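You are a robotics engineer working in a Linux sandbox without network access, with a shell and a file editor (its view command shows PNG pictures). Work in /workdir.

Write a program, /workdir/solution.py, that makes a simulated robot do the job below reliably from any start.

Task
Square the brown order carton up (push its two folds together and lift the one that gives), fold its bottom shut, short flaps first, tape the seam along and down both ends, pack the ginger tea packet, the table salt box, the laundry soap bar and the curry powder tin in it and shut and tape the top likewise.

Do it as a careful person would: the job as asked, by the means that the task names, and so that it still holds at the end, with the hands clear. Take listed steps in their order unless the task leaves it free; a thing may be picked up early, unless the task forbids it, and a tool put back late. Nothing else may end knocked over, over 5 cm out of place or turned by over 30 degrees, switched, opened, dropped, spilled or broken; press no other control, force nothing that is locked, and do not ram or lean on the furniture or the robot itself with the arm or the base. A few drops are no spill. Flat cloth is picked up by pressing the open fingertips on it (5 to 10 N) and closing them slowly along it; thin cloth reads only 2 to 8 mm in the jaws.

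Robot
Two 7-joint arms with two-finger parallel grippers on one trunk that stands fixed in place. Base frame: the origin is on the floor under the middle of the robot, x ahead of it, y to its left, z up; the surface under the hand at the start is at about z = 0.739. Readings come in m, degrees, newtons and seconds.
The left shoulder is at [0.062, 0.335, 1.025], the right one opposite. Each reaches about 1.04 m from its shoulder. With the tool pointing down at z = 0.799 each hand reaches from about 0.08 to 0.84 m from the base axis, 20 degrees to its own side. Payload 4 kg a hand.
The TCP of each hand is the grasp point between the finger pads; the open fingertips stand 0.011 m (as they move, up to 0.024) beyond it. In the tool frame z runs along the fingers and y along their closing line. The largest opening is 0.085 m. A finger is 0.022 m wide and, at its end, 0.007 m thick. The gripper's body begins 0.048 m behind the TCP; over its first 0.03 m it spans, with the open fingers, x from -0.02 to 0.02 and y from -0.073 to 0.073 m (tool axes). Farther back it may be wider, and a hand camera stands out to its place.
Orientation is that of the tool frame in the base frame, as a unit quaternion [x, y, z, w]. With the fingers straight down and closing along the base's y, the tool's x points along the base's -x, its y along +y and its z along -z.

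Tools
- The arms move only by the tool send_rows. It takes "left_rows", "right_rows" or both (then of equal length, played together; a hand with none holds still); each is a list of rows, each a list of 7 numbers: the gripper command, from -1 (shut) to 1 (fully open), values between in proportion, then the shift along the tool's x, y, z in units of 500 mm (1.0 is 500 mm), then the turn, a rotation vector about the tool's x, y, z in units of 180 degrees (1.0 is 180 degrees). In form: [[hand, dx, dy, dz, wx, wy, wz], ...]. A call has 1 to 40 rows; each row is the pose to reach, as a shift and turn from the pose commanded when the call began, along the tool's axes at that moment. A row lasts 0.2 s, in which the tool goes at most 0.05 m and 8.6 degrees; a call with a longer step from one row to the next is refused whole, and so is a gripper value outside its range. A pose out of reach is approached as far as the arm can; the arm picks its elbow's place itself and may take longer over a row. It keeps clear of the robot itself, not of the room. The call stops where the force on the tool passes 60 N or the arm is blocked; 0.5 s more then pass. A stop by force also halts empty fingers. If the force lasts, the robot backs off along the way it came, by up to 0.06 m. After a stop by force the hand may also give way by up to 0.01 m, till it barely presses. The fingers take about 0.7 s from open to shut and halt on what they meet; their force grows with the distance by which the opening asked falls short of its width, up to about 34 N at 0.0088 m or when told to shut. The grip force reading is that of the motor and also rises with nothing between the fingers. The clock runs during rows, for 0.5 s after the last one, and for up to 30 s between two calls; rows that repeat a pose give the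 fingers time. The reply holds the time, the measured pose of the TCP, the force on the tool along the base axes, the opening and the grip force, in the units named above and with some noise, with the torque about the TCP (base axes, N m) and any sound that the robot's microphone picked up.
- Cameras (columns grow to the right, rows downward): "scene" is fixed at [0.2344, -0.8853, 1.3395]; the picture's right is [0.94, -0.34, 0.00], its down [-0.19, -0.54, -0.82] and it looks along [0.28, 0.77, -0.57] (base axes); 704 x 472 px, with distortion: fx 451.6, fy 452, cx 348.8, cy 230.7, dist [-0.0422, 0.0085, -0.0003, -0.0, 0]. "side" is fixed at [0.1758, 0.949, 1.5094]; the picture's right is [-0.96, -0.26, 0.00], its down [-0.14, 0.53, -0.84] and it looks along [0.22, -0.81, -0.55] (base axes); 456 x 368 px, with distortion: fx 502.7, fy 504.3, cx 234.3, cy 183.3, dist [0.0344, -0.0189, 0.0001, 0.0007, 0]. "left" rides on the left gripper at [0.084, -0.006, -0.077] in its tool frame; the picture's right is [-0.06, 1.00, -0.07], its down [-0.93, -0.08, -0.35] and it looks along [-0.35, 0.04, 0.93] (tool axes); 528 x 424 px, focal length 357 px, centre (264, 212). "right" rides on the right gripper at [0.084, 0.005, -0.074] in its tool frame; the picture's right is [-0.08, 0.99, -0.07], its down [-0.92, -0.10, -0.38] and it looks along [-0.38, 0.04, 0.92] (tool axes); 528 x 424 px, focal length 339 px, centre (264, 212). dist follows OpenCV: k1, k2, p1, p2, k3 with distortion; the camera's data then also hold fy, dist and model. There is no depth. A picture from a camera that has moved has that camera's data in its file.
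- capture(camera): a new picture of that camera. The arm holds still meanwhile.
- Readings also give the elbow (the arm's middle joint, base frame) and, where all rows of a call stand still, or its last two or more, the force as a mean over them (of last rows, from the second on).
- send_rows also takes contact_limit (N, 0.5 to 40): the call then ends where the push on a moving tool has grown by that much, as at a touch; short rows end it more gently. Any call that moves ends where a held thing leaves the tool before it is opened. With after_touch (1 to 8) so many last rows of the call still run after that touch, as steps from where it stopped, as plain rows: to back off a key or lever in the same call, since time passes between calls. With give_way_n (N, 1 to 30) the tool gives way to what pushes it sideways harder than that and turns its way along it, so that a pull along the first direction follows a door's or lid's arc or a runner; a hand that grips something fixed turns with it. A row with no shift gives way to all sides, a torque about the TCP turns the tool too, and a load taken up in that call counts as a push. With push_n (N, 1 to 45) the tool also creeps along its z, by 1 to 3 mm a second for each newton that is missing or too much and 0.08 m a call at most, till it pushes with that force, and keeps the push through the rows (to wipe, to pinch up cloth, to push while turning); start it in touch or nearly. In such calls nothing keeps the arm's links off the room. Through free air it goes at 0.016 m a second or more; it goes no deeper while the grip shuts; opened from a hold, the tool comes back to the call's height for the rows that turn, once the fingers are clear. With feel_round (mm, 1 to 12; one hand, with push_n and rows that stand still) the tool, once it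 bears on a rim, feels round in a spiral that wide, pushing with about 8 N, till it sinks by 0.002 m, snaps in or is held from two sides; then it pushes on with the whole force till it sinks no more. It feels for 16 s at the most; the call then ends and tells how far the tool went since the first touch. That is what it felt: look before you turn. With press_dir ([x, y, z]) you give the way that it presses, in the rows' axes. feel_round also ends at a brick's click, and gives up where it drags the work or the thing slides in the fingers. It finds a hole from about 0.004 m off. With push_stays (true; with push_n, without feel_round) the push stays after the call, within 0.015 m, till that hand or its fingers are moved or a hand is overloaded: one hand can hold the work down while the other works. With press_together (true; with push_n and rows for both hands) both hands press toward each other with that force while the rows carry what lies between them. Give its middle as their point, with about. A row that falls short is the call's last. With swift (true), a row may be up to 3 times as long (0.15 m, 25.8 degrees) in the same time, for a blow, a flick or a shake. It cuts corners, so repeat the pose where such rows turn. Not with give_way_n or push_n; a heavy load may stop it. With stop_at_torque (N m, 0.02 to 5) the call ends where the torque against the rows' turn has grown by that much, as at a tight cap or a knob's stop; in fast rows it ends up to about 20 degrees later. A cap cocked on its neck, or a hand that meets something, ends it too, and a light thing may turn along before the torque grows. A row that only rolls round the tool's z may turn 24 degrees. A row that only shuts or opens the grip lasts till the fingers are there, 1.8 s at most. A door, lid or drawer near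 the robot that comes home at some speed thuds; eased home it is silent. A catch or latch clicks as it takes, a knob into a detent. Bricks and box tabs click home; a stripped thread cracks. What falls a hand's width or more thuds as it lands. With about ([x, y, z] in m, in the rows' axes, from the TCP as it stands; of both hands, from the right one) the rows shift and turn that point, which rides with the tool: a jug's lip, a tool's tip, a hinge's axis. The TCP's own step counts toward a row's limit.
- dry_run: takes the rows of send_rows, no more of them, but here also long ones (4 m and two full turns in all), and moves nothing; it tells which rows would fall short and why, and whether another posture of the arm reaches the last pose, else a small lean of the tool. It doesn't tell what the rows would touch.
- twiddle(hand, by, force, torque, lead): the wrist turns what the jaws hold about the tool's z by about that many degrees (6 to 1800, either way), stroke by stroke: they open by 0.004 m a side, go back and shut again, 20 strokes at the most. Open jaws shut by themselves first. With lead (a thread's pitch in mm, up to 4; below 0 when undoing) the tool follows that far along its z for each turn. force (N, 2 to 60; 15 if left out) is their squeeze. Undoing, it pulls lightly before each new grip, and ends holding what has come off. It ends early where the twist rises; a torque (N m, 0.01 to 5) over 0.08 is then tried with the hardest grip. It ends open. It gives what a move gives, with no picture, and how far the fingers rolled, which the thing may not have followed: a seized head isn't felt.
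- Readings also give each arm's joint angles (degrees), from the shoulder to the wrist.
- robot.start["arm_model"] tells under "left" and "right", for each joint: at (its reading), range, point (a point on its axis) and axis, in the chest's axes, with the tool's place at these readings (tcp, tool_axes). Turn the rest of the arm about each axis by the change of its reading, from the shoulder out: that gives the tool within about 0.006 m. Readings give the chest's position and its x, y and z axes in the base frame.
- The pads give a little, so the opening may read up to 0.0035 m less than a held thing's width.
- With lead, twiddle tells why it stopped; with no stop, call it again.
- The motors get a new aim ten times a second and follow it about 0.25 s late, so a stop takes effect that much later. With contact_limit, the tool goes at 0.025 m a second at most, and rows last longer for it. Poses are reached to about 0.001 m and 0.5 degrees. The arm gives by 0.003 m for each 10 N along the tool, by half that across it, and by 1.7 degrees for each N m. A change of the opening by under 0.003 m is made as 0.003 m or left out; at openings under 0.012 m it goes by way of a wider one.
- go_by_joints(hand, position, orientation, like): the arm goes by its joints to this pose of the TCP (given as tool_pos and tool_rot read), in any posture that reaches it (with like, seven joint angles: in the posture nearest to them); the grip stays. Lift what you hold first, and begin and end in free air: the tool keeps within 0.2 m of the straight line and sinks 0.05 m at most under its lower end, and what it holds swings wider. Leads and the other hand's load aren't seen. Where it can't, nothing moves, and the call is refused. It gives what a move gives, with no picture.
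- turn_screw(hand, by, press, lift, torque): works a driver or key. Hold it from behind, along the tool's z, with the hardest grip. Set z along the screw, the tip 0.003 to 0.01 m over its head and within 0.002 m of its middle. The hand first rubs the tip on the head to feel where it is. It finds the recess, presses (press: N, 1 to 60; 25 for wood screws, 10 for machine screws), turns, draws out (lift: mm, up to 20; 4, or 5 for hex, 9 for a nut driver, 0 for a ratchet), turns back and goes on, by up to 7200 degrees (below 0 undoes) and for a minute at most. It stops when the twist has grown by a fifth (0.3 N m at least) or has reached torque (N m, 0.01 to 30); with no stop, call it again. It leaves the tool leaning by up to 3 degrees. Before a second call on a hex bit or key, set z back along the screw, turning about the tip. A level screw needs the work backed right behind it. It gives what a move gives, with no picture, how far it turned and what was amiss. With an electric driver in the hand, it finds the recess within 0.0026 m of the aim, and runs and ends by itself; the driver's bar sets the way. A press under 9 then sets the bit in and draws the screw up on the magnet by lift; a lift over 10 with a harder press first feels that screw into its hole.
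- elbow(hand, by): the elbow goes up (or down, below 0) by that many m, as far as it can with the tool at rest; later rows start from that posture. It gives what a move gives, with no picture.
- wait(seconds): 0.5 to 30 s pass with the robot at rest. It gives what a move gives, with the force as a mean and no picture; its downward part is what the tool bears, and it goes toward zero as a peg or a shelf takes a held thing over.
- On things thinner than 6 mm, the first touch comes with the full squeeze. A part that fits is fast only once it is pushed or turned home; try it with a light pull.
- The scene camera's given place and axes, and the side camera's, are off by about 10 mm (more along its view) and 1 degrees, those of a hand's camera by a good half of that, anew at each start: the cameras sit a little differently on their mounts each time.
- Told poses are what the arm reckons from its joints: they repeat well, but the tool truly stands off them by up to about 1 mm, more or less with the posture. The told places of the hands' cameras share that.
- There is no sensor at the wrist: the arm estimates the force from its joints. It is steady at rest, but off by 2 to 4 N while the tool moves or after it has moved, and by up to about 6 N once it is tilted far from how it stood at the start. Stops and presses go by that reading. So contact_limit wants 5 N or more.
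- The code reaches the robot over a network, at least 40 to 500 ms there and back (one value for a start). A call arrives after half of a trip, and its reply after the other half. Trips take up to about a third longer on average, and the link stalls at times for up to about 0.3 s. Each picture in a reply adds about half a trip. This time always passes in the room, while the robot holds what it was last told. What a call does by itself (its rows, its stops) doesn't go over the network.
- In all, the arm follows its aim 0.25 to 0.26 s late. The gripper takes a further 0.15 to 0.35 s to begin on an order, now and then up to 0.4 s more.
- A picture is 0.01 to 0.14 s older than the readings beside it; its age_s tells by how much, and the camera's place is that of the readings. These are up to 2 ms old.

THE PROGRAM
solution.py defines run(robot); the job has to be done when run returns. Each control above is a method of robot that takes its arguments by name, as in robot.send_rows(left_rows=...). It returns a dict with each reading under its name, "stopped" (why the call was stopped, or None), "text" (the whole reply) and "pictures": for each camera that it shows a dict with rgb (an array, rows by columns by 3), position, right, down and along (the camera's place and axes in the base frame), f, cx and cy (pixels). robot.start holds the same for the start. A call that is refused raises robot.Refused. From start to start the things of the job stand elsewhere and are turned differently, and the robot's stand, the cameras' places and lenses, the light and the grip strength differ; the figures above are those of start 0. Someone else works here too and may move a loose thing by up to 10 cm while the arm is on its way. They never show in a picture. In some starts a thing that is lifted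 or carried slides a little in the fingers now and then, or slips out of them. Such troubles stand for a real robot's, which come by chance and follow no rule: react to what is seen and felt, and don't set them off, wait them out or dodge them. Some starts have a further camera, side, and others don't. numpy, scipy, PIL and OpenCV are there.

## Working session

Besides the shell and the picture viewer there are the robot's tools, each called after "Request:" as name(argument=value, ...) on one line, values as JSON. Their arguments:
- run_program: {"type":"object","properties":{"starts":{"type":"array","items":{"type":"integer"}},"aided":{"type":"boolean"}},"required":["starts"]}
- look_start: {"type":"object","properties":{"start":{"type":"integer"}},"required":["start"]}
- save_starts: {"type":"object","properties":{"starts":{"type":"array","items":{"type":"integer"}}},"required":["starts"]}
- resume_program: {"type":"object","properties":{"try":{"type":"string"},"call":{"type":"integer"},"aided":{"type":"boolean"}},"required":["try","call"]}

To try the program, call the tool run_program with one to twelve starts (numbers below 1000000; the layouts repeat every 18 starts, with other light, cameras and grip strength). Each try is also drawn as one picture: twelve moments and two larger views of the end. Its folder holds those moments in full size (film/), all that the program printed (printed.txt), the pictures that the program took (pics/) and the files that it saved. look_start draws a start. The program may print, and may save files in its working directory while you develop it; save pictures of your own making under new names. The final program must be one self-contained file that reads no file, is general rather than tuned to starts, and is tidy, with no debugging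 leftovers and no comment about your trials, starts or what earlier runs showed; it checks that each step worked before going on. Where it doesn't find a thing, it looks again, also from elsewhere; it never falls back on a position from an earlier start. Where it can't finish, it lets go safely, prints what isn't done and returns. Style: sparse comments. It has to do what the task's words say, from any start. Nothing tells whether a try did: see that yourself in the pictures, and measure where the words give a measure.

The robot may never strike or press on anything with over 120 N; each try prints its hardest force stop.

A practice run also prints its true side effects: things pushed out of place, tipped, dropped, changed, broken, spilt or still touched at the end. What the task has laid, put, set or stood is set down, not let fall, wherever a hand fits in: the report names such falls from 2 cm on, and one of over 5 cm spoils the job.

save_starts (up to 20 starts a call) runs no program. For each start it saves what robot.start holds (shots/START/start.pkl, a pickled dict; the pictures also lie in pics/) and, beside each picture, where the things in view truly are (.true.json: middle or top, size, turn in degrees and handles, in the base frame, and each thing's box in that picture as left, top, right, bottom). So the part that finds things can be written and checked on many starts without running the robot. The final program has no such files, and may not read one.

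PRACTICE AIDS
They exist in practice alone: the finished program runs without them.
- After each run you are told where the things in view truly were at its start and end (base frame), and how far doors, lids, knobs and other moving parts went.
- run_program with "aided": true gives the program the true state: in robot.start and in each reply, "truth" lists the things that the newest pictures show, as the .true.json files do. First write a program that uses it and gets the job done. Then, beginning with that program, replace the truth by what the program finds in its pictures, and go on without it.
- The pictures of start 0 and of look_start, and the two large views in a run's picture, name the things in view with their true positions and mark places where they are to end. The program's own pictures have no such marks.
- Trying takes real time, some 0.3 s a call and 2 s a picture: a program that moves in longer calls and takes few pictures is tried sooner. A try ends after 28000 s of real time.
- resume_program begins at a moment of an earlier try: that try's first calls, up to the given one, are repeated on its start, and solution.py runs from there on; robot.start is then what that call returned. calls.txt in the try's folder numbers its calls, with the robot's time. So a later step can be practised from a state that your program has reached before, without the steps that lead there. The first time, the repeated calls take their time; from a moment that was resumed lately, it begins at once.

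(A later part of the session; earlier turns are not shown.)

```bash
cd /workdir && cat src/c_eyes.py
```

```text
TEA, SALT, SOAP = list(GOODS)[:3]
# log(red / green), log(green / blue) and their spreads
COLOURS = {CARTON: (0.23, 0.32, 0.09, 0.12), TEA: (0.53, 0.70, 0.10, 0.25), SALT: (0.02, 0.03, 0.08, 0.10),
           SOAP: (0.10, 0.75, 0.09, 0.18), GUN: (0.80, 0.10, 0.17, 0.14)}
PAPER = (0.05, 0.1)
HINT, MATCH = 0.3, 0.5
SLANTS = (-12, 0, 12, 25, 40)
VIEW_DISTANCE = {CARTON: 0.44, GUN: 0.38, LEAFLET: 0.5}
LOOKOUTS = [('left', 0.45, 0.15), ('right', 0.5, -0.35), ('left', 0.7, 0.2), ('right', 0.75, -0.25),
            ('right', 0.6, -0.65), ('left', 0.35, 0.4)]


def cuboid(centre, size):
    return np.array(centre) + np.array(list(itertools.product((-0.5, 0.5), repeat=3))) * size


def parts(name, thing):
    """The convex pieces of a thing that show its colour, each as corner points in the base frame."""
    if name == CARTON:
        quads = thing.panels()
        normals = np.cross(quads[:, 1] - quads[:, 0], quads[:, 2] - quads[:, 1])[:, None]
        normals *= SKIN / np.linalg.norm(normals, axis=2, keepdims=True)
        local = np.concatenate([quads + normals, quads - normals], 1)
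    elif name == GUN:
        local = [cuboid(*GUN_GRIP), np.array([HUB + swung(X, Y, deg) * HUB_RADIUS for deg in range(0, 360, 10)])]
    else:
        local = [cuboid((0, 0, 0), 2 * thing.half)]
    return [thing.centre + points @ thing.R.T for points in local]


def likeliest(found):
    return max(found, key=lambda pair: pair[0])


def fill(mask, outlines, value):
    for points in outlines:
        cv2.fillConvexPoly(mask, cv2.convexHull(np.clip(points * 16, -1e6, 1e6).round().astype(np.int32)), value, shift=4)
    return mask


class Shot:
    """A picture of a hand camera, sorted by colour. `fix` corrects the camera's place and axes, `tint` its colours."""

    def __init__(self, picture, fix, tint):
        self.rgb, self.fix = picture['rgb'].astype(np.float32), fix
        self.place = np.array(picture['position'])
        self.axes = np.column_stack([picture[k] for k in ('right', 'down', 'along')])
        self.focal, self.middle = picture['f'], np.array([picture['cx'], picture['cy']]) - 0.5
        tone = np.log(cv2.GaussianBlur(self.rgb, (0, 0), 0.8) + 8)
        self.light, self.hue = tone.mean(2), -np.diff(tone, axis=2) - tint
        bluish = (self.hue[..., 0] < -0.1) & (self.hue.sum(2) < -0.15)
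        bluish |= bluish.mean() < 0.02
        table = (*np.minimum(np.median(self.hue[bluish], 0), (-0.17, 0.07)), 0.09, 0.11)
        label = np.argmin([(((self.hue - c[:2]) / c[2:]) ** 2).sum(2) for c in (*COLOURS.values(), table)], 0)
        label[self.light < 3.2] = -1
        masks = self.masks = {name: label == k for k, name in enumerate((*COLOURS, 'table'))}
        white = np.maximum(3.7, self.light - np.linalg.norm(self.hue - PAPER, axis=2))
        masks[LEAFLET] = white > cv2.blur(white, (121, 121)) + 0.05
        masks[TIN] = ~(masks[GUN] | masks[TEA] | masks[SOAP])
        brighter = self.light - np.median(self.light[bluish])
        masks[CARTON] |= masks[TEA] | masks[SALT] & (brighter < 0) & (self.hue.sum(2) > 0.15)   # tape, and shade
        masks[SALT] &= brighter > 0.2
        masks['table'] &= brighter > -0.5
        top = np.argwhere(cv2.erode(np.uint8(masks['table']), np.ones((5, 5))))[:, ::-1]
        self.over_table = fill(np.zeros(label.shape, np.float32), [top] * (len(top) > 0), 1)

    def mask(self, name):
        size = 3 if name in (CARTON, LEAFLET) else 7
        mask = cv2.morphologyEx(np.uint8(self.masks[name]), cv2.MORPH_CLOSE, np.ones((size, size)))
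        if name == LEAFLET:
            cv2.drawContours(mask, cv2.findContours(mask, cv2.RETR_EXTERNAL, cv2.CHAIN_APPROX_SIMPLE)[0], -1, 1, -1)
        return np.float32(mask) * 2 - 1

    def tint(self):
        """How far the brown card in the picture is off its colour."""
        off, tint = self.hue[self.light > 4.3] - COLOURS[CARTON][:2], np.zeros(2)
        for window in (0.17, 0.1, 0.06):
            card = off[np.abs(off - tint).max(1) < window]
            if len(card) > 0.03 * self.light.size:
                tint = np.median(card, 0)
        return tint

    def erase(self, name, pieces):
        covered = fill(np.zeros(self.light.shape, np.uint8), map(self.pixels, pieces), 1)
        self.masks[name] &= cv2.dilate(covered, np.ones((5, 5))) == 0

    def pixels(self, points, fix=None):
        fix = self.fix if fix is None else fix
        local = ((points - self.place) @ self.axes - fix[:3]) @ cv2.Rodrigues(fix[3:])[0]
        return self.middle + self.focal * local[..., :2] / np.maximum(local[..., 2:], 0.01)

    def cast(self, points, height):
        eye = self.place + self.axes @ self.fix[:3]
        return eye + (points - eye) * (height - eye[2]) / (points[..., 2:] - eye[2])

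    def at(self, image, pixels):
        return cv2.remap(image, pixels.astype(np.float32), None, cv2.INTER_LINEAR)

    def plan(self, image, centre, reach, cell):
        """The image laid out on a level grid round that point, and the grid."""
        span = np.arange(-round(reach / cell), round(reach / cell) + 1) * cell
        grid = centre + span[:, None, None] * X + span[None, :, None] * Y
        return self.at(image, self.pixels(grid)), grid

    def match(self, name, thing, reach, yaws):
        """Score (1 is a full match) and pose of the best overlap of the thing's outline with its colour."""
        if name == TIN and thing.R[2, 2] > 0.5:
            return self.match_lid(thing, reach)
        size = np.linalg.norm(thing.half) * 1.5 + 0.02
        cell = size / 50
        seen, grid = self.plan(self.mask(name), thing.centre, reach + size, cell)
        far = np.linalg.norm(grid - thing.centre, axis=2) > reach
        found = []
        for yaw in yaws:
            turned = thing.but(R=turn(Z, yaw) @ thing.R)
            outlines = [(self.cast(p, thing.centre[2]) - thing.centre)[:, 1::-1] / cell + 50 for p in parts(name, turned)]
            inside = fill(np.zeros((101, 101), np.float32), outlines, 1)
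            rim = cv2.dilate(inside, np.ones((11, 11))) - inside
            score = cv2.filter2D(seen, -1, 0.65 * inside / inside.sum() - 0.35 * rim / rim.sum()) - 9 * far
            found.append((score.max(), turned.but(centre=grid.reshape(-1, 3)[score.argmax()])))
        return likeliest(found)

    def match_lid(self, tin, reach):
        """The tin is known by the rings on its lid."""
        top = tin.centre + Z * tin.half[2]
        light, grid = self.plan(self.light, top, reach, 0.001)
        coloured = 1 - self.plan(np.float32(self.masks[TIN]), top, reach, 0.001)[0]
        dx, dy = np.gradient(light)
        slope = (dx + 1j * dy) ** 2 / (dx * dx + dy * dy + 0.03 ** 2)
        span = np.arange(-28, 29)
        spoke = span[:, None] + 1j * span
        rings = np.exp(2j * np.angle(spoke)) * (np.abs(np.abs(spoke) - 20) < 6.5)
        score = (cv2.filter2D(slope.real, -1, rings.real) + cv2.filter2D(slope.imag, -1, rings.imag)) / np.abs(rings).sum()
        score = 2 * score - 2 * cv2.blur(coloured, (35, 35))
        return score.max(), tin.but(centre=grid.reshape(-1, 3)[score.argmax()] - Z * tin.half[2])

    def edges(self, name, thing, window, fix):
        """Points on the thing's outline (as blends of two corners), their normals, where the picture has the edge,
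        and how many such points there ought to be."""
        outlines = [self.pixels(p, fix) for p in parts(name, thing)]
        corners = np.concatenate(outlines)
        samples, first = [], 0
        for points in outlines:
            hull = cv2.convexHull(points.astype(np.float32), returnPoints=False)[:, 0] + first
            first += len(points)
            for i, j in zip(hull, np.roll(hull, -1)):
                n = min(int(np.linalg.norm(corners[j] - corners[i]) / 4), 150)
                samples += [(i, j, (k + 0.5) / n) for k in range(n)]
        i, j, s = (np.array(column) for column in zip(*samples))
        run = corners[j] - corners[i]
        at = corners[i] + run * s[:, None]
        normal = run[:, ::-1] * [1, -1] / np.linalg.norm(run, axis=1, keepdims=True)
        free = fill(np.ones(self.light.shape, np.float32), outlines, 0)
        outer = (self.at(free, at[:, None] + normal[:, None] * [[2], [5]]) > 0.99).all(1)
        plain = np.float32(self.masks['table'] | self.masks[name])
        hidden = (self.at(plain, at[:, None] + normal[:, None] * [[-5], [5]]) < 0.5).all(1)
        beyond = self.at(self.over_table * (self.light > 3.6), at[:, None] + normal[:, None] * [[5], [8]])
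        hidden |= (beyond < 0.5).all(1)
        offsets = np.arange(-window - 4, window + 5)
        colour = self.at(self.mask(name), at[:, None] + normal[:, None] * offsets[:, None])
        drop = cv2.filter2D(colour, -1, np.array([[1.0] * 4 + [0] + [-1] * 4]) / 8)[:, 4:-4]
        best = (drop - 0.01 * np.abs(offsets[4:-4])).argmax(1)
        at = at + normal * (best - window)[:, None]
        across = self.at(self.rgb, at[:, None] + normal[:, None] * np.arange(-3, 4)[:, None])
        step = across[:, :1] - across[:, -1:]
        share = np.clip(((across - across[:, -1:]) * step).sum(2) / ((step ** 2).sum(2) + 1), 0, 1)
        at += normal * (share.sum(1, keepdims=True) - 3.5)
        keep = outer & (drop.max(1) > 0.75)
        return i[keep], j[keep], s[keep, None], normal[keep], at[keep], (outer * (1 - 0.7 * (hidden & ~keep))).sum()


class Eyes:
    def __init__(self, bot):
        self.bot, self.things = bot, bot.things
        self.fix = {h: np.zeros(6) for h in HANDS}
        self.tint = {h: np.zeros(2) for h in HANDS}
        self.seen, self.top, self.doubted = np.float32(0), None, np.zeros(3)
        self.overview, self.otherwise, self.mount = [], [], {}
        for h in HANDS:
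            (p, R), shot = bot.pose(h), Shot(bot.robot.start['pictures'][h], self.fix[h], self.tint[h])
            self.mount[h] = R.T @ (shot.place - p), R.T @ shot.axes

    def shoot(self, h, balance=False):
        picture = self.bot.robot.capture(camera=h)['pictures'][h]
        if balance:
            self.tint[h] = Shot(picture, self.fix[h], 0).tint()
        return Shot(picture, self.fix[h], self.tint[h])

    def viewpoint(self, h, target, distance, slant, veer, roll):
        away = swung(X, Y, heading(target - self.bot.arm[h].shoulder) - veer * self.bot.arm[h].side)
        along = swung(-Z, away, slant)
        place, axes = self.mount[h]
        R = turn(along, roll) @ frame(along, np.cross(away, Z)) @ turn(X, -3) @ axes.T
        return target - along * distance - R @ place, R

    def view(self, h, target, distance, slants=SLANTS, rolls=(-60, 0, 60)):
        bot, veers = self.bot, (20, 45) if min(slants) > 0 else (0, 30)

        def awkward(option):
            pose = self.viewpoint(h, target, distance, *option)
            return bot.rate({**bot.aim, h: pose}, margin=0.06) + 0.2 * angle(pose[1], bot.aim[h][1]) + 3 * abs(option[0])

        pose = self.viewpoint(h, target, distance, *min(itertools.product(slants, veers, rolls), key=awkward))
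        bot.travel({h: pose}, WIDE)

    def park(self, *hands):
        poses = {h: self.viewpoint(h, np.array([0.58, 0.17 if h == 'left' else -0.47, 0.74]), 0.6, -4, 0, 0) for h in hands}
        self.bot.travel({h: pose for h, pose in poses.items() if not within(pose, self.bot.aim[h], 0.01)}, WIDE)

    def fit(self, name, thing, shots, calibrate=False):
        """Moves the thing's outline onto the edges in the pictures. Returns the share that fits, and the thing."""
        spread = np.array([0.03, 0.03, 15, 10, 10, 10] + ([0.005] * 3 + [0.01] * 3) * 2 * calibrate)

        def model(x):
            moved = {'centre': thing.centre + [x[0], x[1], 0], 'R': turn(Z, x[2]) @ thing.R}
            if name == CARTON and thing.corner > 20:
                moved['corner'] = thing.corner + x[3]
                moved['folds'] = [np.add(fold, x[4:6] * (fold[1] < 80 and end * thing.R[2, 2] > 0.5))
                                  for end, fold in zip((-1, 1), thing.folds)]
            return thing.but(**moved)

        def fixes(x):
            return [shot.fix + (x[6:12] if shot.fix is self.fix['left'] else x[12:]) if calibrate else shot.fix
                    for shot in shots]

        def misfit(x):
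            corners = np.concatenate(parts(name, model(x)))
            gaps = []
            for shot, fix, (i, j, s, normal, at, _) in zip(shots, fixes(x), edges):
                uv = shot.pixels(corners, fix)
                gaps.append(((uv[i] + (uv[j] - uv[i]) * s - at) * normal).sum(1))
            return np.concatenate(gaps)

        x = np.zeros(len(spread))
        for window in (16, 8, 4, 3):
            edges = [shot.edges(name, model(x), window, fix) for shot, fix in zip(shots, fixes(x))]
            for _ in range(3):
                weight = 0.5 / np.hypot(1, misfit(x) * 4 / window)
                x = least_squares(lambda y: np.r_[misfit(y * spread) * weight, y], x / spread, max_nfev=3).x * spread
        slack = np.clip(0.8 / thing.distance(shots[0].place), 2, 5 if name == CARTON else 2)
        share = (np.abs(misfit(x)) < slack).sum() / max(20, sum(e[-1] for e in edges))
        if calibrate and share > MATCH:
            self.fix['left'] += x[6:12]
            self.fix['right'] += x[12:]
        fitted = model(x)
        # Flaps that are nearly down hardly show in the outline.
        return share, fitted.folded(90, 90) if name == CARTON and fitted.lean() > 68 else fitted

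    def shapes(self, name):
        """The ways in which a thing can lie on the table."""
        table = self.bot.table
        if name == CARTON:
            return [self.things.get(CARTON) or Carton(Z * (table + FLAT_MIDDLE), frame(X, Y), 2), *self.otherwise]
        if name == LEAFLET:
            return [Box(Z * (table + 0.132), frame(swung(Z, X, 29.5), X), (0.002, 0.42, 0.303))]
        a, b, c = GOODS.get(name, GUN_SIZE)
        sizes = [(a, b, c), (a, c, b), (b, c, a)][:1 if name in (GUN, TIN) else 3]
        return [Box(Z * (table + size[2] / 2), np.eye(3), size) for size in sizes]

    def seek(self, name, shape, shots, near=None):
        """Score and rough pose of the best match in these pictures, near a place or anywhere."""
        yaws = {CARTON: range(-48, 49, 8), LEAFLET: range(-32, 33, 8), GUN: range(0, 360, 8)}.get(name, range(0, 180, 12))
        found = []
        for shot in shots:
            middle = shot.cast(shot.place + shot.axes[:, 2], shape.centre[2]) if near is None else near
            thing = shape.but(centre=np.r_[middle[:2], shape.centre[2]])
            thing = shot.match(name, thing, 0.45 if near is None else 0.14, yaws)[1]
            for _ in range(2):
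                score, thing = shot.match(name, thing, 0.05, range(-6, 7, 2))
            found.append((score, thing))
        return likeliest(found)

    def hide_others(self, name, shots):
        for shot, big in itertools.product(shots, (CARTON, GUN, LEAFLET)):
            if big in self.things and name not in (big, CARTON):
                thing = self.things[big]
                roll = [thing.centre + cuboid(ROLL, (0.11, 0.11, 0.06)) @ thing.R.T]
                shot.erase(name, roll if big == GUN else parts(big, thing))

    def locate(self, name, shapes, shots, near):
        found = [self.seek(name, shape, shots, near) for shape in shapes]
        return likeliest(self.fit(name, thing, shots) if score > HINT and name != TIN else (score, thing)
                         for score, thing in found)

    def hints(self, name, shots):
        self.hide_others(name, shots)
        for _ in range(3):
            score, thing = self.seek(name, self.shapes(name)[0], shots)
            if score < HINT:
                return
            if self.top.distance(thing.centre) < 0:
                yield thing
            for shot in shots:
                shot.erase(name, parts(name, thing))

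    def leads(self, name):
        """Guesses at the thing's pose: where it was, then what is seen from other places over the table."""
        if name in self.things:
            yield self.things[name]
        elif name == LEAFLET:
            yield self.shapes(name)[0].but(centre=self.things[CARTON].centre + [0.33, 0, 0.13])
        else:
            yield from self.hints(name, self.overview)
        for h, x, y in LOOKOUTS:
            self.park(other(h))
            self.view(h, np.array([x, y, self.bot.table]), 0.58)
            self.chart([self.shoot(h)])
            yield from self.hints(name, self.overview)

    def find(self, name, hands=HANDS):
        """Looks at a thing from near by, and follows it if it is not where it was."""
        slants = (35, 45) if name == LEAFLET else (25, 35) if len(hands) == 2 else SLANTS
        for lead in self.leads(name):
            for _ in range(3):
                for h in hands:
                    self.view(h, lead.centre, VIEW_DISTANCE.get(name, 0.25), slants)
                shots = [self.shoot(h) for h in hands]
                self.hide_others(name, shots)
                score, thing = self.locate(name, self.shapes(name), shots, lead.centre)
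                settled = np.linalg.norm((thing.centre - lead.centre)[:2]) < 0.04
                if score > MATCH and settled:
                    self.things[name], self.otherwise = thing, self.otherwise * (name != CARTON)
                    return thing
                if score < HINT or settled:
                    break
                lead = thing
        raise Trouble(f'the {name} is not to be seen')

    def confirm(self, name, hands):
        """Checks, from where the hands are now, that nobody has moved the thing since it was found."""
        known, shots = self.things[name], [self.shoot(h) for h in hands]
        score, thing = self.seek(name, known, shots, known.centre) if name == TIN else self.fit(name, known, shots)
        found_again = np.linalg.norm(known.centre - self.doubted) < 0.004
        if (score < MATCH or np.linalg.norm(thing.centre - known.centre) > 0.008) and not found_again:
            self.doubted = known.centre
            raise Trouble(f'the {name} has moved')

    def gun_in_hand(self, guess):
        """Slope and slide of the right hand's grasp on the tape gun, from the rim of its red hub."""
        shot = self.shoot('right')
        core = cv2.morphologyEx(shot.light + shot.hue[..., 0] / 2, cv2.MORPH_BLACKHAT, np.ones((25, 25))) > 0.3
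        red = cv2.medianBlur(np.uint8((shot.hue[..., 0] - shot.hue[..., 1] > 0.35) & ~core), 9)
        blobs = sorted(cv2.findContours(red, cv2.RETR_EXTERNAL, cv2.CHAIN_APPROX_SIMPLE)[0], key=cv2.contourArea)
        hub = fill(np.zeros_like(red), blobs[-1:], 1)
        depth = cv2.distanceTransform(hub, cv2.DIST_L2, 0) - cv2.distanceTransform(1 - hub, cv2.DIST_L2, 0)

        def misfit(x):
            rim = parts(GUN, held_gun(self.bot.pose('right'), gun_grasp(*x)))[1]
            return map_coordinates(depth, shot.pixels(rim).T[::-1], float, order=1)

        fitted = least_squares(misfit, [*guess, 0], x_scale=(1, 0.001, 0.001))
        return fitted.x[:2] if np.count_nonzero(fitted.fun) > 7 and np.abs(fitted.fun).max() < 6 else np.array(guess)

    def chart(self, shots):
        """Adds what these pictures show of the table top, and fits a rectangle to it."""
        self.overview, middle, cell = shots, np.array([0.6, -0.15, self.bot.table]), 0.005
        for shot in shots:
            self.seen = np.maximum(self.seen, shot.plan(np.float32(shot.masks['table']), middle, 160 * cell, cell)[0])
        require(self.seen.any(), 'the table is not to be seen')

        def profiles(yaw):
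            turned = cv2.warpAffine(self.seen, cv2.getRotationMatrix2D((160, 160), -yaw, 1), self.seen.shape)
            return np.array([turned.sum(1), turned.sum(0)])

        yaw = max(range(-25, 26), key=lambda deg: (np.diff(profiles(deg)) ** 2).sum())
        low, high = np.transpose([np.flatnonzero(p > 0.25 * p.max())[[0, -1]] - 160 for p in profiles(yaw)]) * cell
        self.top = Box(middle + turn(Z, yaw) @ [*(low + high) / 2, 0], turn(Z, yaw), (*(high - low), 2))

    def look_round(self):
        self.park(*HANDS)
        self.chart([self.shoot(h, balance=CARTON not in self.things) for h in HANDS])

    def calibrate(self):
        """Views of the flat carton from far and near, turned two ways, tell how the cameras sit on the hands."""
        flat, shots = self.things[CARTON], []
        for h in HANDS:
            self.park(other(h))
            corner = flat.centre + flat.R @ [0.13 * self.bot.arm[h].side, 0, -0.07]
            for roll, (target, distance) in itertools.product((-70, 70), ((flat.centre, 0.44), (corner, 0.21))):
                self.view(h, target, distance, rolls=(roll,))
                shots.append(self.shoot(h, balance=distance > 0.4))
        share, _ = self.fit(CARTON, self.seek(CARTON, flat, shots[::2], flat.centre)[1], shots, calibrate=True)
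        require(share > MATCH, 'the views of the carton do not agree')
```

```bash
cd /workdir && sed -n 1,300p src/d_job.py
```

```text
class Job:
    def __init__(self, robot):
        self.bot = Bot(robot)
        self.eyes = Eyes(self.bot)
        self.things = self.bot.things
        self.station = self.seam = self.slope = None
        self.gun_place = self.gun_seen = self.gun_bias = self.gun_hold = None
        self.pushes = 0
        self.taken = {}
        self.loose = list(GOODS)
        self.stacks = {1: [], -1: []}
        self.taped = [False, False]

    @property
    def carton(self):
        return self.things[CARTON]

    def steps(self):
        """What is to be done, how, and how to tell that it is done."""
        return [('find the things', self.survey, lambda: self.seam is not None),
                ('move the goods aside', self.make_room, lambda: not self.in_the_way()),
                ('draw the carton in', self.draw_in, lambda: self.placed(2, X)),
                ('square the carton up', self.square, lambda: self.carton.corner > 70),
                ('turn it bottom up', lambda: self.tumble(0), lambda: self.carton.R[2, 2] < -0.5),
                ('line it up', self.line_up, lambda: self.placed(0, self.seam)),
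                ('shut and tape the bottom', self.seal, self.sealed),
                ('turn it upright', lambda: self.tumble(1), lambda: self.carton.R[2, 2] > 0.5),
                ('line it up again', self.line_up, lambda: self.placed(0, self.seam)),
                ('spread the top flaps', self.spread, lambda: self.carton.lean() < -25),
                ('pack the goods', self.pack, lambda: not self.loose),
                ('shut and tape the top', self.seal, self.sealed)]

    def achieve(self, action, done):
        upset = False
        for _ in range(2 * TRIES):
            if not upset and done():
                return
            try:
                (self.withdraw if upset else action)()
                if self.seam is not None:
                    self.eyes.find(CARTON)
                upset = False
            except Trouble as trouble:
                print(f'Setback: {trouble}')
                upset = True
        require(not upset and done(), 'trying again did not help')

    def withdraw(self):
        """Takes the hands off the work and puts back what they hold."""
        bot = self.bot
        for h in HANDS[::-1]:
            p, R = bot.aim[h]
            if p[2] < bot.table + 0.24:
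                bot.attempt({h: (p + (Z - R[:, 2]) * 0.045, R)}, pace=0.015)
        for h in HANDS:
            if bot.load[h]:
                self.put(*self.taken[h])
        self.eyes.park(*HANDS)

    def expect(self, *cartons):
        """The next look tells whether the carton has become one of these or is as it was."""
        self.things[CARTON], *self.eyes.otherwise = *cartons, self.carton

    def placed(self, axis, way):
        return (np.linalg.norm((self.carton.centre - self.station)[:2]) < 0.025
                and abs(self.carton.R[:, axis] @ way) > cos_sin(8)[0])

    def sealed(self):
        return self.taped[self.carton.upper] and self.carton.lean() == 90

    def survey(self):
        bot, eyes = self.bot, self.eyes
        self.things.pop(CARTON, None)
        eyes.look_round()
        flat = next(eyes.leads(CARTON), None)
        require(flat, f'the {CARTON} is not to be seen')
        self.things[CARTON] = flat
        (above, on), = bot.best(lambda *style: [[self.on_flat('left', *style, z) for z in (0.12, 0)]], *STANCES, jaw=SHUT)
        bot.travel([above, on], SHUT)
        self.level(self.feel(on, 0.02))
        bot.move(above)
        eyes.calibrate()
        eyes.look_round()
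        eyes.find(CARTON, ['right'])
        for name in (LEAFLET, GUN):
            eyes.find(name, ['right'])
        eyes.park('right')
        for name in GOODS:
            eyes.find(name, ['left'])
        self.choose_station()

    def on_flat(self, h, lean, roll, height):
        """Shut fingertips over that hand's end of the flat carton."""
        out = self.carton.R[:, 0] * self.bot.arm[h].side
        point = np.r_[(self.carton.centre + out * 0.13)[:2], self.bot.table + FLAT_TOP[h] + height]
        away = swung(X, Y, heading(point - self.bot.arm[h].shoulder))
        return {h: touching(frame(swung(-Z, away, lean), away) @ turn(Z, roll), point, Z)}

    def feel(self, step, doubt):
        """How much higher than expected the hand meets what lies under it."""
        bot, (h,) = self.bot, step
        bot.move(raised(step, doubt), pace=0.02, hold=2)
        require(bot.attempt(raised(step, -doubt - 0.004), pace=0.0015, contact_limit=7), 'the table is not to be felt')
        rise = bot.pose(h)[0][2] - step[h][0][2]
        bot.move(raised(step, rise + 0.005), hold=1)
        bot.settle(h, bot.aim[h])
        return rise

    def level(self, rise):
        self.bot.table += rise
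        for thing in self.things.values():
            thing.centre = thing.centre + Z * rise

    def spots(self, edge, leaflet, gun):
        """Places on the table, and how much each lacks of that room to its edges, the leaflet and the tape gun."""
        grid = np.array([(x, y, self.bot.table + 0.02)
                         for x in np.arange(0.28, 0.76, 0.01) for y in np.arange(-0.4, 0.55, 0.01)])
        return grid, (np.maximum(0, edge + self.eyes.top.distance(grid))
                      + np.maximum(0, leaflet - self.things[LEAFLET].distance(grid))
                      + np.maximum(0, gun - self.things[GUN].distance(grid)))

    def choose_station(self):
        """Settles where the carton is worked on, which way its seam runs, and how the tape gun is held."""
        bot = self.bot
        spots, lack = self.spots(0.14, 0.18, 0.27)
        off = np.linalg.norm(spots[:, :2] - HANDY, axis=1) / 0.1
        self.station = spots[(off ** 3 + (lack / 0.005) ** 2).argmin()]
        tops = [np.r_[self.station[:2], bot.table + height] for height in (0.105, 0.18)]
        gun = self.things[GUN]

        def strain(choice):
            seam, slope = choice
            grasp = gun_grasp(slope)
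            return (sum(bot.rate(wielded(sum(self.taping(top, seam), []), grasp), SHUT, (CARTON, *GOODS)) for top in tops)
                    + bot.rate({'right': carried(grasp, 0, gun.centre, gun.R)}, SHUT, (GUN, CARTON)))

        seams = [swung(X, Y, deg) for deg in range(170, 226, 5)]
        self.seam, self.slope = min(itertools.product(seams, (95, 90, 80, 70)), key=strain)

    def crowding(self, name, points, room):
        """How much these points lack of that room to the work, the flat carton and the other goods."""
        work = Box(self.station, np.eye(3), WORK_AREA)
        boxes = [work, self.carton] + [self.things[good] for good in GOODS if good != name]
        return sum(np.maximum(0, room - box.distance(points)) for box in boxes)

    def in_the_way(self):
        return [name for name in GOODS if self.crowding(name, self.things[name].spine(), 0.055).any()]

    def make_room(self):
        todo = self.in_the_way()
        while todo:
            name = self.easiest(todo)
            good = self.eyes.find(name, ['left'])
            spots, lack = self.spots(0.06, 0.13, 0.12)
            lack += self.crowding(name, spots, 0.1)
            spot = spots[(np.linalg.norm(spots - good.centre, axis=1) - spots[:, 1] * 0.5 + 100 * lack).argmin()]
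            self.transfer(name, np.r_[spot[:2], self.bot.table], range(-180, 180, 45), 0.07)
            self.eyes.park('right')
            todo.remove(name)

    def draw_in(self):
        """Slides the flat carton under both hands' fingertips to the station."""
        bot, flat = self.bot, self.carton
        goal, yaw = np.r_[self.station[:2], flat.centre[2]], -heading(flat.R[:, 2])

        def motion(h, *style):
            def at(s, height):
                to = flat.centre + s * (goal - flat.centre)
                return {h: carried(self.on_flat(h, *style, height)[h], flat.centre, to, turn(Z, yaw * s * s))}

            return [at(0, 0.1), at(0, 0.01)], [at(s, -DRAG) for s in np.linspace(0, 1, 9)], [at(1, 0.1)]

        phases = near, slide, leave = bot.each(motion, *STANCES, jaw=SHUT)
        bot.travel(sum(phases, []), SHUT)
        bot.move(near)
        bot.move(slide, pace=0.008, deg=3)
        bot.move(leave)
        self.things[CARTON] = flat.but(centre=goal, R=turn(Z, yaw) @ flat.R)

    def square(self):
        """The folds give only where the fingers' edges meet them at the height of the crease. Card springs back,
        so the corner is taken well past square."""
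        bot, flat = self.bot, self.carton
        left, _, back = flat.R.T
        half, wall = HALF_LENGTH - SKIN, 2 * (HALF_WIDTH - SKIN)
        base = np.r_[flat.centre[:2], bot.table] + left * cos_sin(flat.corner)[0] * wall / 2
        rise = dict.fromkeys(HANDS, 0.0)

        def foot(corner):
            return base - left * np.interp(corner, [30, 90], [0, cos_sin(flat.corner)[0] * wall / 2])

        def at(tilt, camera, corner, squeeze=0.0, press=0.005, away=0.0):
            up = swung(Z, -back, tilt * min(1, (corner - 2) / 40))
            R = frame(-swung(up, left, np.interp(corner, [30, 95], [6, 35])), left)
            prop = foot(corner) + left * (half + 2 * SKIN * cos_sin(corner)[1] - squeeze + away) + Z * (0.0016 + away)
            edge = foot(corner) - left * (half - squeeze) + Z * SKIN + swung(-left, Z, corner) * (wall - press)
            S = frame(-swung(up, -left, np.interp(corner, [30, 90], [10, 4])), back * camera)
            poses = touching(R, prop, left, Z), (edge - S @ [0, -np.sign(S[:, 1] @ left) * OPEN / 2, tip_length(OPEN)], S)
            return {h: shifted(pose, Z * rise[h]) for h, pose in zip(HANDS, poses)}

        def motion(*style):
            ready = at(*style, flat.corner, -0.012, 0)
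            return ([raised(ready, 0.1)], [ready], [at(*style, flat.corner, 0.005, 0)],
                    [at(*style, 30, squeeze, 0) for squeeze in np.arange(0.006, 0.035, 0.004) if flat.corner < 20],
                    [at(*style, corner) for corner in range(45, 101, 5) if corner > flat.corner],
                    [at(*style, 100, away=0.15)], [at(*style, corner, away=0.15) for corner in range(104, 134, 4)],
                    [at(*style, corner, 0, 0.002, 0.15) for corner in range(124, 75, -8)] + [at(*style, 74, 0, -0.06, 0.15)])

        jaw, styles = {'left': 0, 'right': OPEN}, ((0, -12, 12, 24), (1, -1))
        phases = bot.best(motion, *styles, jaw=jaw)
        bot.travel(sum(phases, []), jaw)
        self.eyes.confirm(CARTON, HANDS)
        if flat.corner < 20:
            felt = [self.feel(raised(only(h, phases[1])[0], -OFF_TABLE[h]), 0.006) for h in HANDS]
            self.level(np.mean(felt))
            rise.update(zip(HANDS, felt + np.array([0.5, 1]) * (0, 0.002, -0.002)[self.pushes % 3]))
            self.pushes += 1
        above, ready, touch, pushes, lift, leave, crease, ease = bot.best(motion, *styles, jaw=jaw)
        bot.move(ready, pace=0.015)
        self.expect(*(flat.but(centre=foot(corner) + swung(-left, Z, corner) * wall / 2 + Z * 2 * SKIN, corner=corner)
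                      for corner in (84, 60, 35)))
        bot.move(touch, pace=0.003, hold=1)
        for push in pushes:
            bot.move(push, pace=0.01, hold=2)
            if sum((bot.pose(h)[0] - pushes[0][h][0]) @ swung(left, -Z, 12) * bot.arm[h].side for h in HANDS) < 0.015:
                break
            if push is pushes[-1] or bot.force('left') @ left > 38:
                bot.move(touch + ready + above, pace=0.01)
                raise Trouble('the folds do not give')
        bot.move(lift, pace=0.01)
        bot.move(leave)
        bot.move(crease, pace=0.012, hold=14)
        bot.move(ease)

    def tumble(self, axis):
        """Clamps the carton between both hands and gives it a quarter turn about one of its level axes."""
        bot, carton = self.bot, self.carton
        side = carton.R[:, axis] * np.sign(carton.R[1, axis])
        ahead = np.cross(side, Z)
        yaw = turn(Z, 90 - heading(side))
        after = carton.but(R=yaw @ turn(side, 90) @ carton.R, corner=90)
        corners = after.panels().reshape(-1, 3)

        def place(roll, lift):
            R = yaw @ turn(side, roll)
            return np.r_[self.station[:2], bot.table + lift - (corners @ (R @ carton.R)[2]).min()], R

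        def motion(h, roll, slope):
            n, up = side * bot.arm[h].side, swung(Z, ahead, roll)

            def clamp(apart, to=carton.centre, R=np.eye(3)):
                pose = touching(frame(-swung(n, up, slope), -up), carton.centre + n * (half + apart), n, gap=OPEN)
                return {h: carried(pose, carton.centre, to, R)}

            return ([raised(clamp(0.04), 0.06), clamp(0.03)], [clamp(-CLAMP)],
                    [raised(clamp(-CLAMP), 0.025)] + [clamp(-CLAMP, *place(r, 0.025)) for r in range(0, 91, 10)],
                    [clamp(apart, *place(90, 0.001)) for apart in (-CLAMP, 0.02)], [clamp(0.045, *place(90, 0.06))])

        half = (HALF_LENGTH, HALF_WIDTH)[axis] + SKIN
        phases = near, close, carry, release, leave = bot.each(motion, range(-70, 1, 10), (15, 25, 40, 55), jaw=WIDE)
        bot.travel(sum(phases, []), WIDE)
        bot.move(near)
        bot.move(close, pace=0.005, hold=2)
        self.expect(after.but(centre=place(90, 0)[0]))
        why = bot.attempt(carry, pace=0.015, deg=5)
        if why:
            bot.move(carry[:1] + close + near[::-1], pace=0.01, deg=5)
            raise Trouble(why)
        bot.move(release, pace=0.005)
        bot.move(leave)

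    def line_up(self):
        """Pinches both short flaps and turns the carton, held square, till its seam runs the way the tape will."""
        bot, carton = self.bot, self.carton
        end = carton.R[:, 0] * np.sign(carton.R[:, 0] @ (Y - self.seam))
        wall = carton.R @ swung(-X, Y, carton.corner)
        skew, yaw = wrap(heading(carton.R[:, 1]) - heading(wall)), wrap(heading(-self.seam) - heading(end))
        goal = np.r_[self.station[:2], carton.centre[2]]
        jaw = dict.fromkeys(HANDS, 0.035)

        def motion(h, camera, lean):
            def at(s):
                R = turn(Z, s * (yaw + skew)) @ frame(-swung(Z, wall, lean), wall * camera)
                out = turn(Z, s * yaw) @ end * bot.arm[h].side
                tip = carton.centre + s * (goal - carton.centre) + out * HALF_LENGTH + Z * (SHORT_HINGE + FLAP - 0.028)
                return {h: (tip - R[:, 2] * tip_length(0), R)}

            return ([raised(at(0), 0.06), at(0)], [raised(at(s), 0.006) for s in np.linspace(0, 1, 13)] + [at(1)],
                    [raised(at(1), 0.06)])

        phases = near, carry, leave = bot.each(motion, (1, -1), range(-30, 31, 15), jaw=jaw)
        bot.travel(sum(phases, []), jaw)
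        bot.move(near, pace=0.015, contact_limit=BUMP)
        bot.grip(**SHUT)
        self.expect(carton.but(centre=goal, R=turn(Z, yaw) @ carton.R, corner=90))
        try:
            require(all(bot.gap(h) > 0.002 for h in HANDS), 'the fingers missed a flap')
            bot.move(carry, pace=0.015, deg=5)
```

```bash
cd /workdir && sed -n 301,604p src/d_job.py
```

```text
        finally:
            bot.grip(**jaw)
        bot.move(leave)

    def stance(self):
        """The way that the tape runs along the standing carton, and the way to the robot's left across it."""
        seam = self.carton.R[:, 0] * np.sign(self.carton.R[:, 0] @ self.seam)
        return seam, np.cross(seam, Z)

    def seal(self):
        self.taped[self.carton.upper] = False
        if self.carton.lean() < 25:
            self.fold_short_flaps()
        self.fold_long_flaps()
        self.tape()
        self.taped[self.carton.upper] = True

    def fold_short_flaps(self):
        """Ends with the open right hand holding both of them down."""
        bot, carton = self.bot, self.carton
        seam, left = self.stance()

        def short(R, out, fold, reach, aside, **fingers):
            hinge = carton.centre + out * HALF_LENGTH + Z * SHORT_HINGE + aside
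            return on_flap(R, hinge, out, fold, reach, **fingers)

        def motion(camera, lean, slant, veer):
            spanning = frame(-swung(Z, -left, lean), -left * camera)
            outer = -np.sign(spanning[:, 1] @ seam)
            leaning = frame(-swung(Z, swung(seam, left, veer), slant), seam)

            def at(near, far):
                return {'left': short(leaning, seam, near, np.interp(near, [0, 55], [0.055, 0.03]), -left * 0.03),
                        'right': short(spanning, -seam, far, 0.058, -left * 0.02, gap=OPEN, finger=outer)}

            folding = [at(max(fold, 1.5 * fold), min(fold, 44)) for fold in range(-16, 65, 8)]
            closing = [at(96, fold) for fold in range(54, 95, 10)]
            gone = {**closing[-1], 'left': shifted(closing[-1]['left'], leaning[:, 2] * -0.12)}
            return [raised(at(-25, -25), 0.07), at(-25, -25)], folding, closing, [gone]

        jaw = {'left': 0, 'right': OPEN}
        phases = near, folding, closing, gone = bot.best(motion, (1, -1), (0, 8), (25, 35), (20, 35, 55), jaw=jaw)
        bot.travel(sum(phases, []), jaw)
        bot.move(near)
        self.eyes.otherwise = [carton.folded(60, 0)]
        bot.move(folding, pace=0.012, hold=2)
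        bot.insist('left', folding[-1])
        bot.move(only('right', closing), pace=0.012, hold=2)
        bot.insist('right', closing[-1])
        bot.move(only('left', gone))
        bot.insist('right', closing[-1])
        require(within(bot.pose('right'), closing[-1]['right'], 0.007), 'the short flaps do not go down')

    def fold_long_flaps(self):
        """Ends with the left hand on the seam, holding both of them down."""
        bot, carton = self.bot, self.carton
        seam, left = self.stance()

        def motion(h, lean, cant, camera):
            out = left * bot.arm[h].side
            hinge = carton.centre + out * HALF_WIDTH + Z * LONG_HINGE
            R = frame(-swung(swung(Z, out, lean), -seam, cant), swung(out, -Z, lean) * camera)
            folding = [on_flap(R, hinge, out, -8, 0.055)]
            start = shifted(folding[0], out * 0.077 - Z * 0.011)
            for fold in range(0, 91, 10):
                # Bearing down on the flap's edge, rather than pushing its face, keeps the carton from tipping.
                on_edge = fold < 90 - lean
                reach = np.interp(fold, [0, 10, 60, 90], [FLAP, 0.072, 0.072, 0.065]) - (0 if on_edge else 0.015)
                point = hinge + swung(Z, -out, fold) * reach + swung(out, Z, fold) * SKIN
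                folding.append((point - R @ [camera * (-0.004 if on_edge else 0.011), 0, tip_length(0)], R))
            phases = [shifted(start, Z * 0.06), start], folding + [shifted(folding[-1], -Z * HOLD_DOWN)]
            return [[{**bot.aim, h: pose} for pose in phase] for phase in phases]

        self.eyes.otherwise = [carton.folded(70, 5), carton.folded(90, 50)]
        for h in HANDS:
            phases = bot.best(motion, [h], (25, 35, 45), (0, 8, 16), (1, -1), jaw={h: 0})
            near, folding = (only(h, phase) for phase in phases)
            bot.travel(near + folding, SHUT)
            bot.move(near)
            bot.move(folding, pace=0.012, hold=8)
            if h == 'left':
                bot.move({'right': shifted(bot.aim['right'], Z * 0.11)}, pace=0.015)
            require(abs(bot.pose(h)[0][2] - folding[-2][h][0][2]) < 0.007, f'the {h} flap does not lie down')

        hold = self.taping(carton.top(), seam)[0][0]['left']
        bot.move([{'left': shifted(bot.aim['left'], Z * 0.005)}, {'left': shifted(hold, Z * (HOLD_DOWN + 0.001))},
                  {'left': hold}], pace=0.006, deg=4, hold=2)
        bot.move({'right': shifted(bot.aim['right'], Z * 0.08 - left * 0.05)}, pace=0.015)
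        self.things[CARTON] = carton.folded(90, 90)

    def taping(self, top, seam):
        """The left hand holds the flaps down; the gun's roller goes up one end, along, and down the other."""
        left = np.cross(seam, Z)
        R = frame(-swung(Z, left, 25), left)
        edge = left * -0.011 * cos_sin(25)[0] - Z * HOLD_DOWN
        on_seam = touching(R, top + seam * 0.05 + left * 0.004 + edge, Z)
        beside = touching(R, top + seam * 0.02 + left * 0.064 + edge, Z)
        end = HALF_LENGTH + SKIN
        wall, lid = ROLLER_RADIUS - WALL_PRESS, ROLLER_RADIUS - TOP_PRESS

        def at(hold, s, z, tilt):
            return {'left': hold, 'right': (top + seam * s + Z * z, frame(-left, -swung(Z, seam, tilt)))}

        depths, sag = (-0.01, -0.027, -TAB), 0.005
        marks = [(s, lid, np.interp(s, [-0.085, 0.104], [5, 55])) for s in np.linspace(-0.098, 0.104, 10)]
        return ([at(on_seam, -end - 0.035, 0.04, 5), at(on_seam, -end - 0.024, -TAB, 5)],
                [at(on_seam, -end - wall, z, 5) for z in depths[::-1]],
                [at(on_seam, s, 0.022, 5) for s in (-end - ROLLER_RADIUS, marks[0][0])],
                [at(on_seam, *mark) for mark in marks[:2]],
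                [at(pose, *marks[1]) for pose in (shifted(on_seam, Z * 0.025), shifted(beside, Z * 0.025), beside)],
                [at(beside, *mark) for mark in marks[2:]],
                [at(beside, end + s, z, 55) for s, z in ((-0.004, 0.02), (0.02, 0.02), (0.02, depths[0] + sag))],
                [at(beside, end + wall, z + sag, 55) for z in depths],
                [at(beside, end + wall, sag - TAB, tilt) for tilt in range(47, 26, -5)])

    def tape(self):
        bot, eyes = self.bot, self.eyes
        eyes.otherwise = []
        carton = eyes.find(CARTON, ['right'])
        eyes.otherwise = [carton.folded(90, 50)]
        seam, left = self.stance()
        phases = self.taping(carton.top(), seam)
        self.take_gun()
        for _ in range(2):
            bot.travel(only('right', wielded(sum(phases, []), self.gun_hold)), skip=(GUN,))
            self.check_gun()
        try:
            self.roll_tape(*phases)
        finally:
            reached = self.roller() - carton.top()
            away = seam * np.sign(reached @ seam) * 0.035
            bot.attempt([{'right': shifted(bot.aim['right'], away + Z * z)} for z in (0.005, 0.11 - reached[2])], pace=0.015)
            bot.attempt({'left': shifted(bot.aim['left'], Z * 0.08 + left * 0.05)}, pace=0.015)
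        self.put(*self.taken['right'])
        self.things[GUN], self.gun_place = self.gun_place, None

    def take_gun(self):
        gun = self.eyes.find(GUN, ['right'])
        self.gun_place = self.gun_place or gun
        grasp = gun_grasp(self.slope)
        take = {'right': carried(grasp, 0, gun.centre, gun.R)}
        self.seize(GUN, take, 0.05, 0, gun_spheres(grasp))
        self.gun_seen = self.eyes.gun_in_hand((self.slope, 0))
        self.gun_bias = self.gun_seen - (self.slope, 0)
        self.lift(take)
        self.check_gun()

    def check_gun(self):
        """Follows the gun where it has slid or turned in the fingers."""
        self.gun_seen = self.eyes.gun_in_hand(self.gun_seen)
        self.gun_hold = gun_grasp(*self.gun_seen - self.gun_bias)
        self.bot.load['right'] = gun_spheres(self.gun_hold)
        self.taken['right'] = GUN, {'right': carried(self.gun_hold, 0, self.gun_place.centre, self.gun_place.R)}, 0.07, 0.05

    def roller(self):
        gun = held_gun(self.bot.pose('right'), self.gun_hold)
        return gun.centre + gun.R @ ROLLER

    def roll_tape(self, near, up, over, start, swap, along, corner, down, cut):
        """The tape is heard to rip off the roll for each stretch that sticks, and to snap when it is cut."""
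        bot, offset = self.bot, np.zeros(3)
        seam, left = self.stance()

        def go(steps, shift=offset, pace=0.005):
            bot.move(only('right', wielded(steps, self.gun_hold, shift)), pace=pace, deg=3, hold=2)

        def lay(marks, way):
            for before, mark in zip(marks[1:2] + marks, marks):
                bot.heard = ''
                for _ in range(8):
                    go([mark])
                    stuck, off = 'rip' in bot.heard, self.roller() - mark['right'][0]
                    lack = ROLLER_GIVE - (offset - off) @ way
                    offset[:] += way * np.clip(lack, -0.002 if stuck else 0.001, 0.003) - left * (off @ left) / 2
                    if stuck:
                        break
                    if lack < 0:
                        self.check_gun()
                        go([mark, before], way * -0.014)
                        go([before])
                require(stuck and ('snap' not in bot.heard or mark is down[-1]), 'the tape does not stick')

        def begin(lead, marks, way, doubt):
            go(lead, 0, 0.012)
            offset[:] = -way * doubt
            lay(marks, way)

        require(abs(bot.gap('right') - 0.022) < 0.005, f'the {GUN} sits askew in the fingers')
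        begin(near, up, seam, 0.007)
        begin(over, start, -Z, 0.001)
        bot.move(only('left', swap), pace=0.015, hold=2)
        lay(along, -Z)
        begin(corner, down, -seam, 0.003)
        for step in cut:
            if not bot.heard.endswith('snap'):
                go([step])
        require('snap' in bot.heard, 'the tape was not cut')

    def spread(self):
        """Bends the long top flaps outward, so that a hand with its camera fits in."""
        bot, carton = self.bot, self.carton
        seam, left = self.stance()

        def motion(lean):
            def at(fold):
                return {h: on_flap(frame(-swung(Z, out, lean), out), carton.centre + out * HALF_WIDTH + Z * LONG_HINGE,
                                   -out, fold, 0.06) for h, out in zip(HANDS, (left, -left))}

            return ([raised(at(-12), 0.06), at(-12)], [at(fold) for fold in range(0, 81, 10)],
                    [at(fold) for fold in range(70, 19, -10)] + [raised(at(20), 0.06)])

        phases = near, bend, leave = bot.best(motion, (20, 30), jaw=SHUT)
        bot.travel(sum(phases, []), SHUT)
        bot.move(near)
        self.expect(carton.folded(0, -45))
        bot.move(bend, pace=0.012, hold=12)
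        bot.move(leave)

    def seize(self, name, take, opening, squeeze, spheres):
        bot, (h,) = self.bot, take
        bot.travel([raised(take, 0.09), take], {h: opening})
        self.eyes.confirm(name, [h])
        bot.move(take, pace=0.015, contact_limit=BUMP)
        bot.grip(**{h: squeeze})
        if not bot.holds(h):
            bot.grip(**{h: opening})
            raise Trouble(f'the fingers missed the {name}')
        bot.load[h], self.taken[h] = spheres, (name, take, 0.07, opening)

    def lift(self, take):
        self.bot.move([raised(take, z) for z in (0.002, 0.006, 0.012, 0.02, 0.07)], pace=0.012, hold=2)

    def put(self, name, place, height, opening, leeway=0.04):
        bot, (h,) = self.bot, place
        bot.travel([raised(place, height), place], skip=(name,))
        bot.attempt(raised(place, -0.001), pace=0.01, contact_limit=BUMP)
        if bot.pose(h)[0][2] > place[h][0][2] + leeway:
            bot.move(raised(place, height), pace=0.015)
            raise Trouble(f'something is in the way of the {name}')
        bot.load[h] = []
        bot.grip(**{h: opening})
        bot.move(raised(place, height), pace=0.015)

    def grasp(self, name, h, twist, lean):
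        good = self.things[name]
        camera = turn(Z, twist) @ good.R[:, 0]
        R = frame(-swung(Z, -camera, lean), camera)
        return {h: (good.centre + Z * (good.half[2] - 0.021) - R[:, 2] * tip_length(2 * good.half[1]), R)}

    def easiest(self, names):
        def effort(name):
            jaw = dict.fromkeys(HANDS, 2 * self.things[name].half[1] + 0.014)
            return min(self.bot.rate(self.grasp(name, h, twist, 0), jaw, (name,)) for h in HANDS for twist in twists(name))

        return min(names, key=effort)

    def transfer(self, name, foot, headings, lift, skip=()):
        bot, good = self.bot, self.things[name]
        width, goal = 2 * good.half[1], foot + Z * good.half[2]
        opening = width + 0.014

        def motion(h, twist, lean, facing):
            take = self.grasp(name, h, twist, lean)
            place = {h: carried(take[h], good.centre, goal, turn(Z, facing - heading(take[h][1][:, 0])))}
            return [raised(take, 0.07), take], [raised(place, lift), place]

        (_, take), (_, place) = bot.best(motion, HANDS, twists(name), (0, 5, 10), headings,
                                         jaw=dict.fromkeys(HANDS, opening), skip=(name, *skip))
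        h, = take
        self.eyes.park(other(h))
        self.seize(name, take, opening, width - 0.003, [(x, 0, 0.02, 0.032) for x in (-0.03, 0, 0.03)])
        self.lift(take)
        self.put(name, place, lift, width + 0.007, 0.012)
        self.things[name] = good.but(centre=goal, R=place[h][1] @ take[h][1].T @ good.R)

    def pack(self):
        """Two stacks, layer by layer: the tallest thing shares one with the lowest, and the tin bears nothing."""
        while self.loose:
            order = sorted(GOODS, key=lambda good: self.things[good].half[2])
            mate = dict(zip(order, order[::-1]))
            name = self.easiest([good for good in self.loose if good != TIN and mate[good] in self.loose] or self.loose)
            end = min(self.stacks, key=lambda e: (self.stacks[e] != [mate[name]], len(self.stacks[e])))
            self.eyes.find(name, ['left'])
            seam, left = self.stance()
            height = 4 * SKIN + sum(2 * self.things[good].half[2] for good in self.stacks[end])
            foot = np.r_[(self.carton.centre + seam * end * 0.039)[:2], self.bot.table + height]
            self.transfer(name, foot, (heading(left), heading(-left)), 0.21 - height, (CARTON, *GOODS.keys() - self.loose))
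            if self.eyes.find(CARTON).but(folds=((90, 90), (0, 0))).distance(self.things[name].centre) < 0:
                self.loose.remove(name)
                self.stacks[end].append(name)


def run(robot):
    job = Job(robot)
    steps = job.steps()
    for k, (task, action, done) in enumerate(steps):
        try:
            job.achieve(action, done)
        except (Trouble, robot.Refused) as trouble:
            print(f'Could not {task} ({trouble}). Not done: ' + ', '.join(step[0] for step in steps[k:]) + '.')
            with contextlib.suppress(Trouble, robot.Refused):
                job.withdraw()
            return
    print('The carton is packed and sealed.')
```

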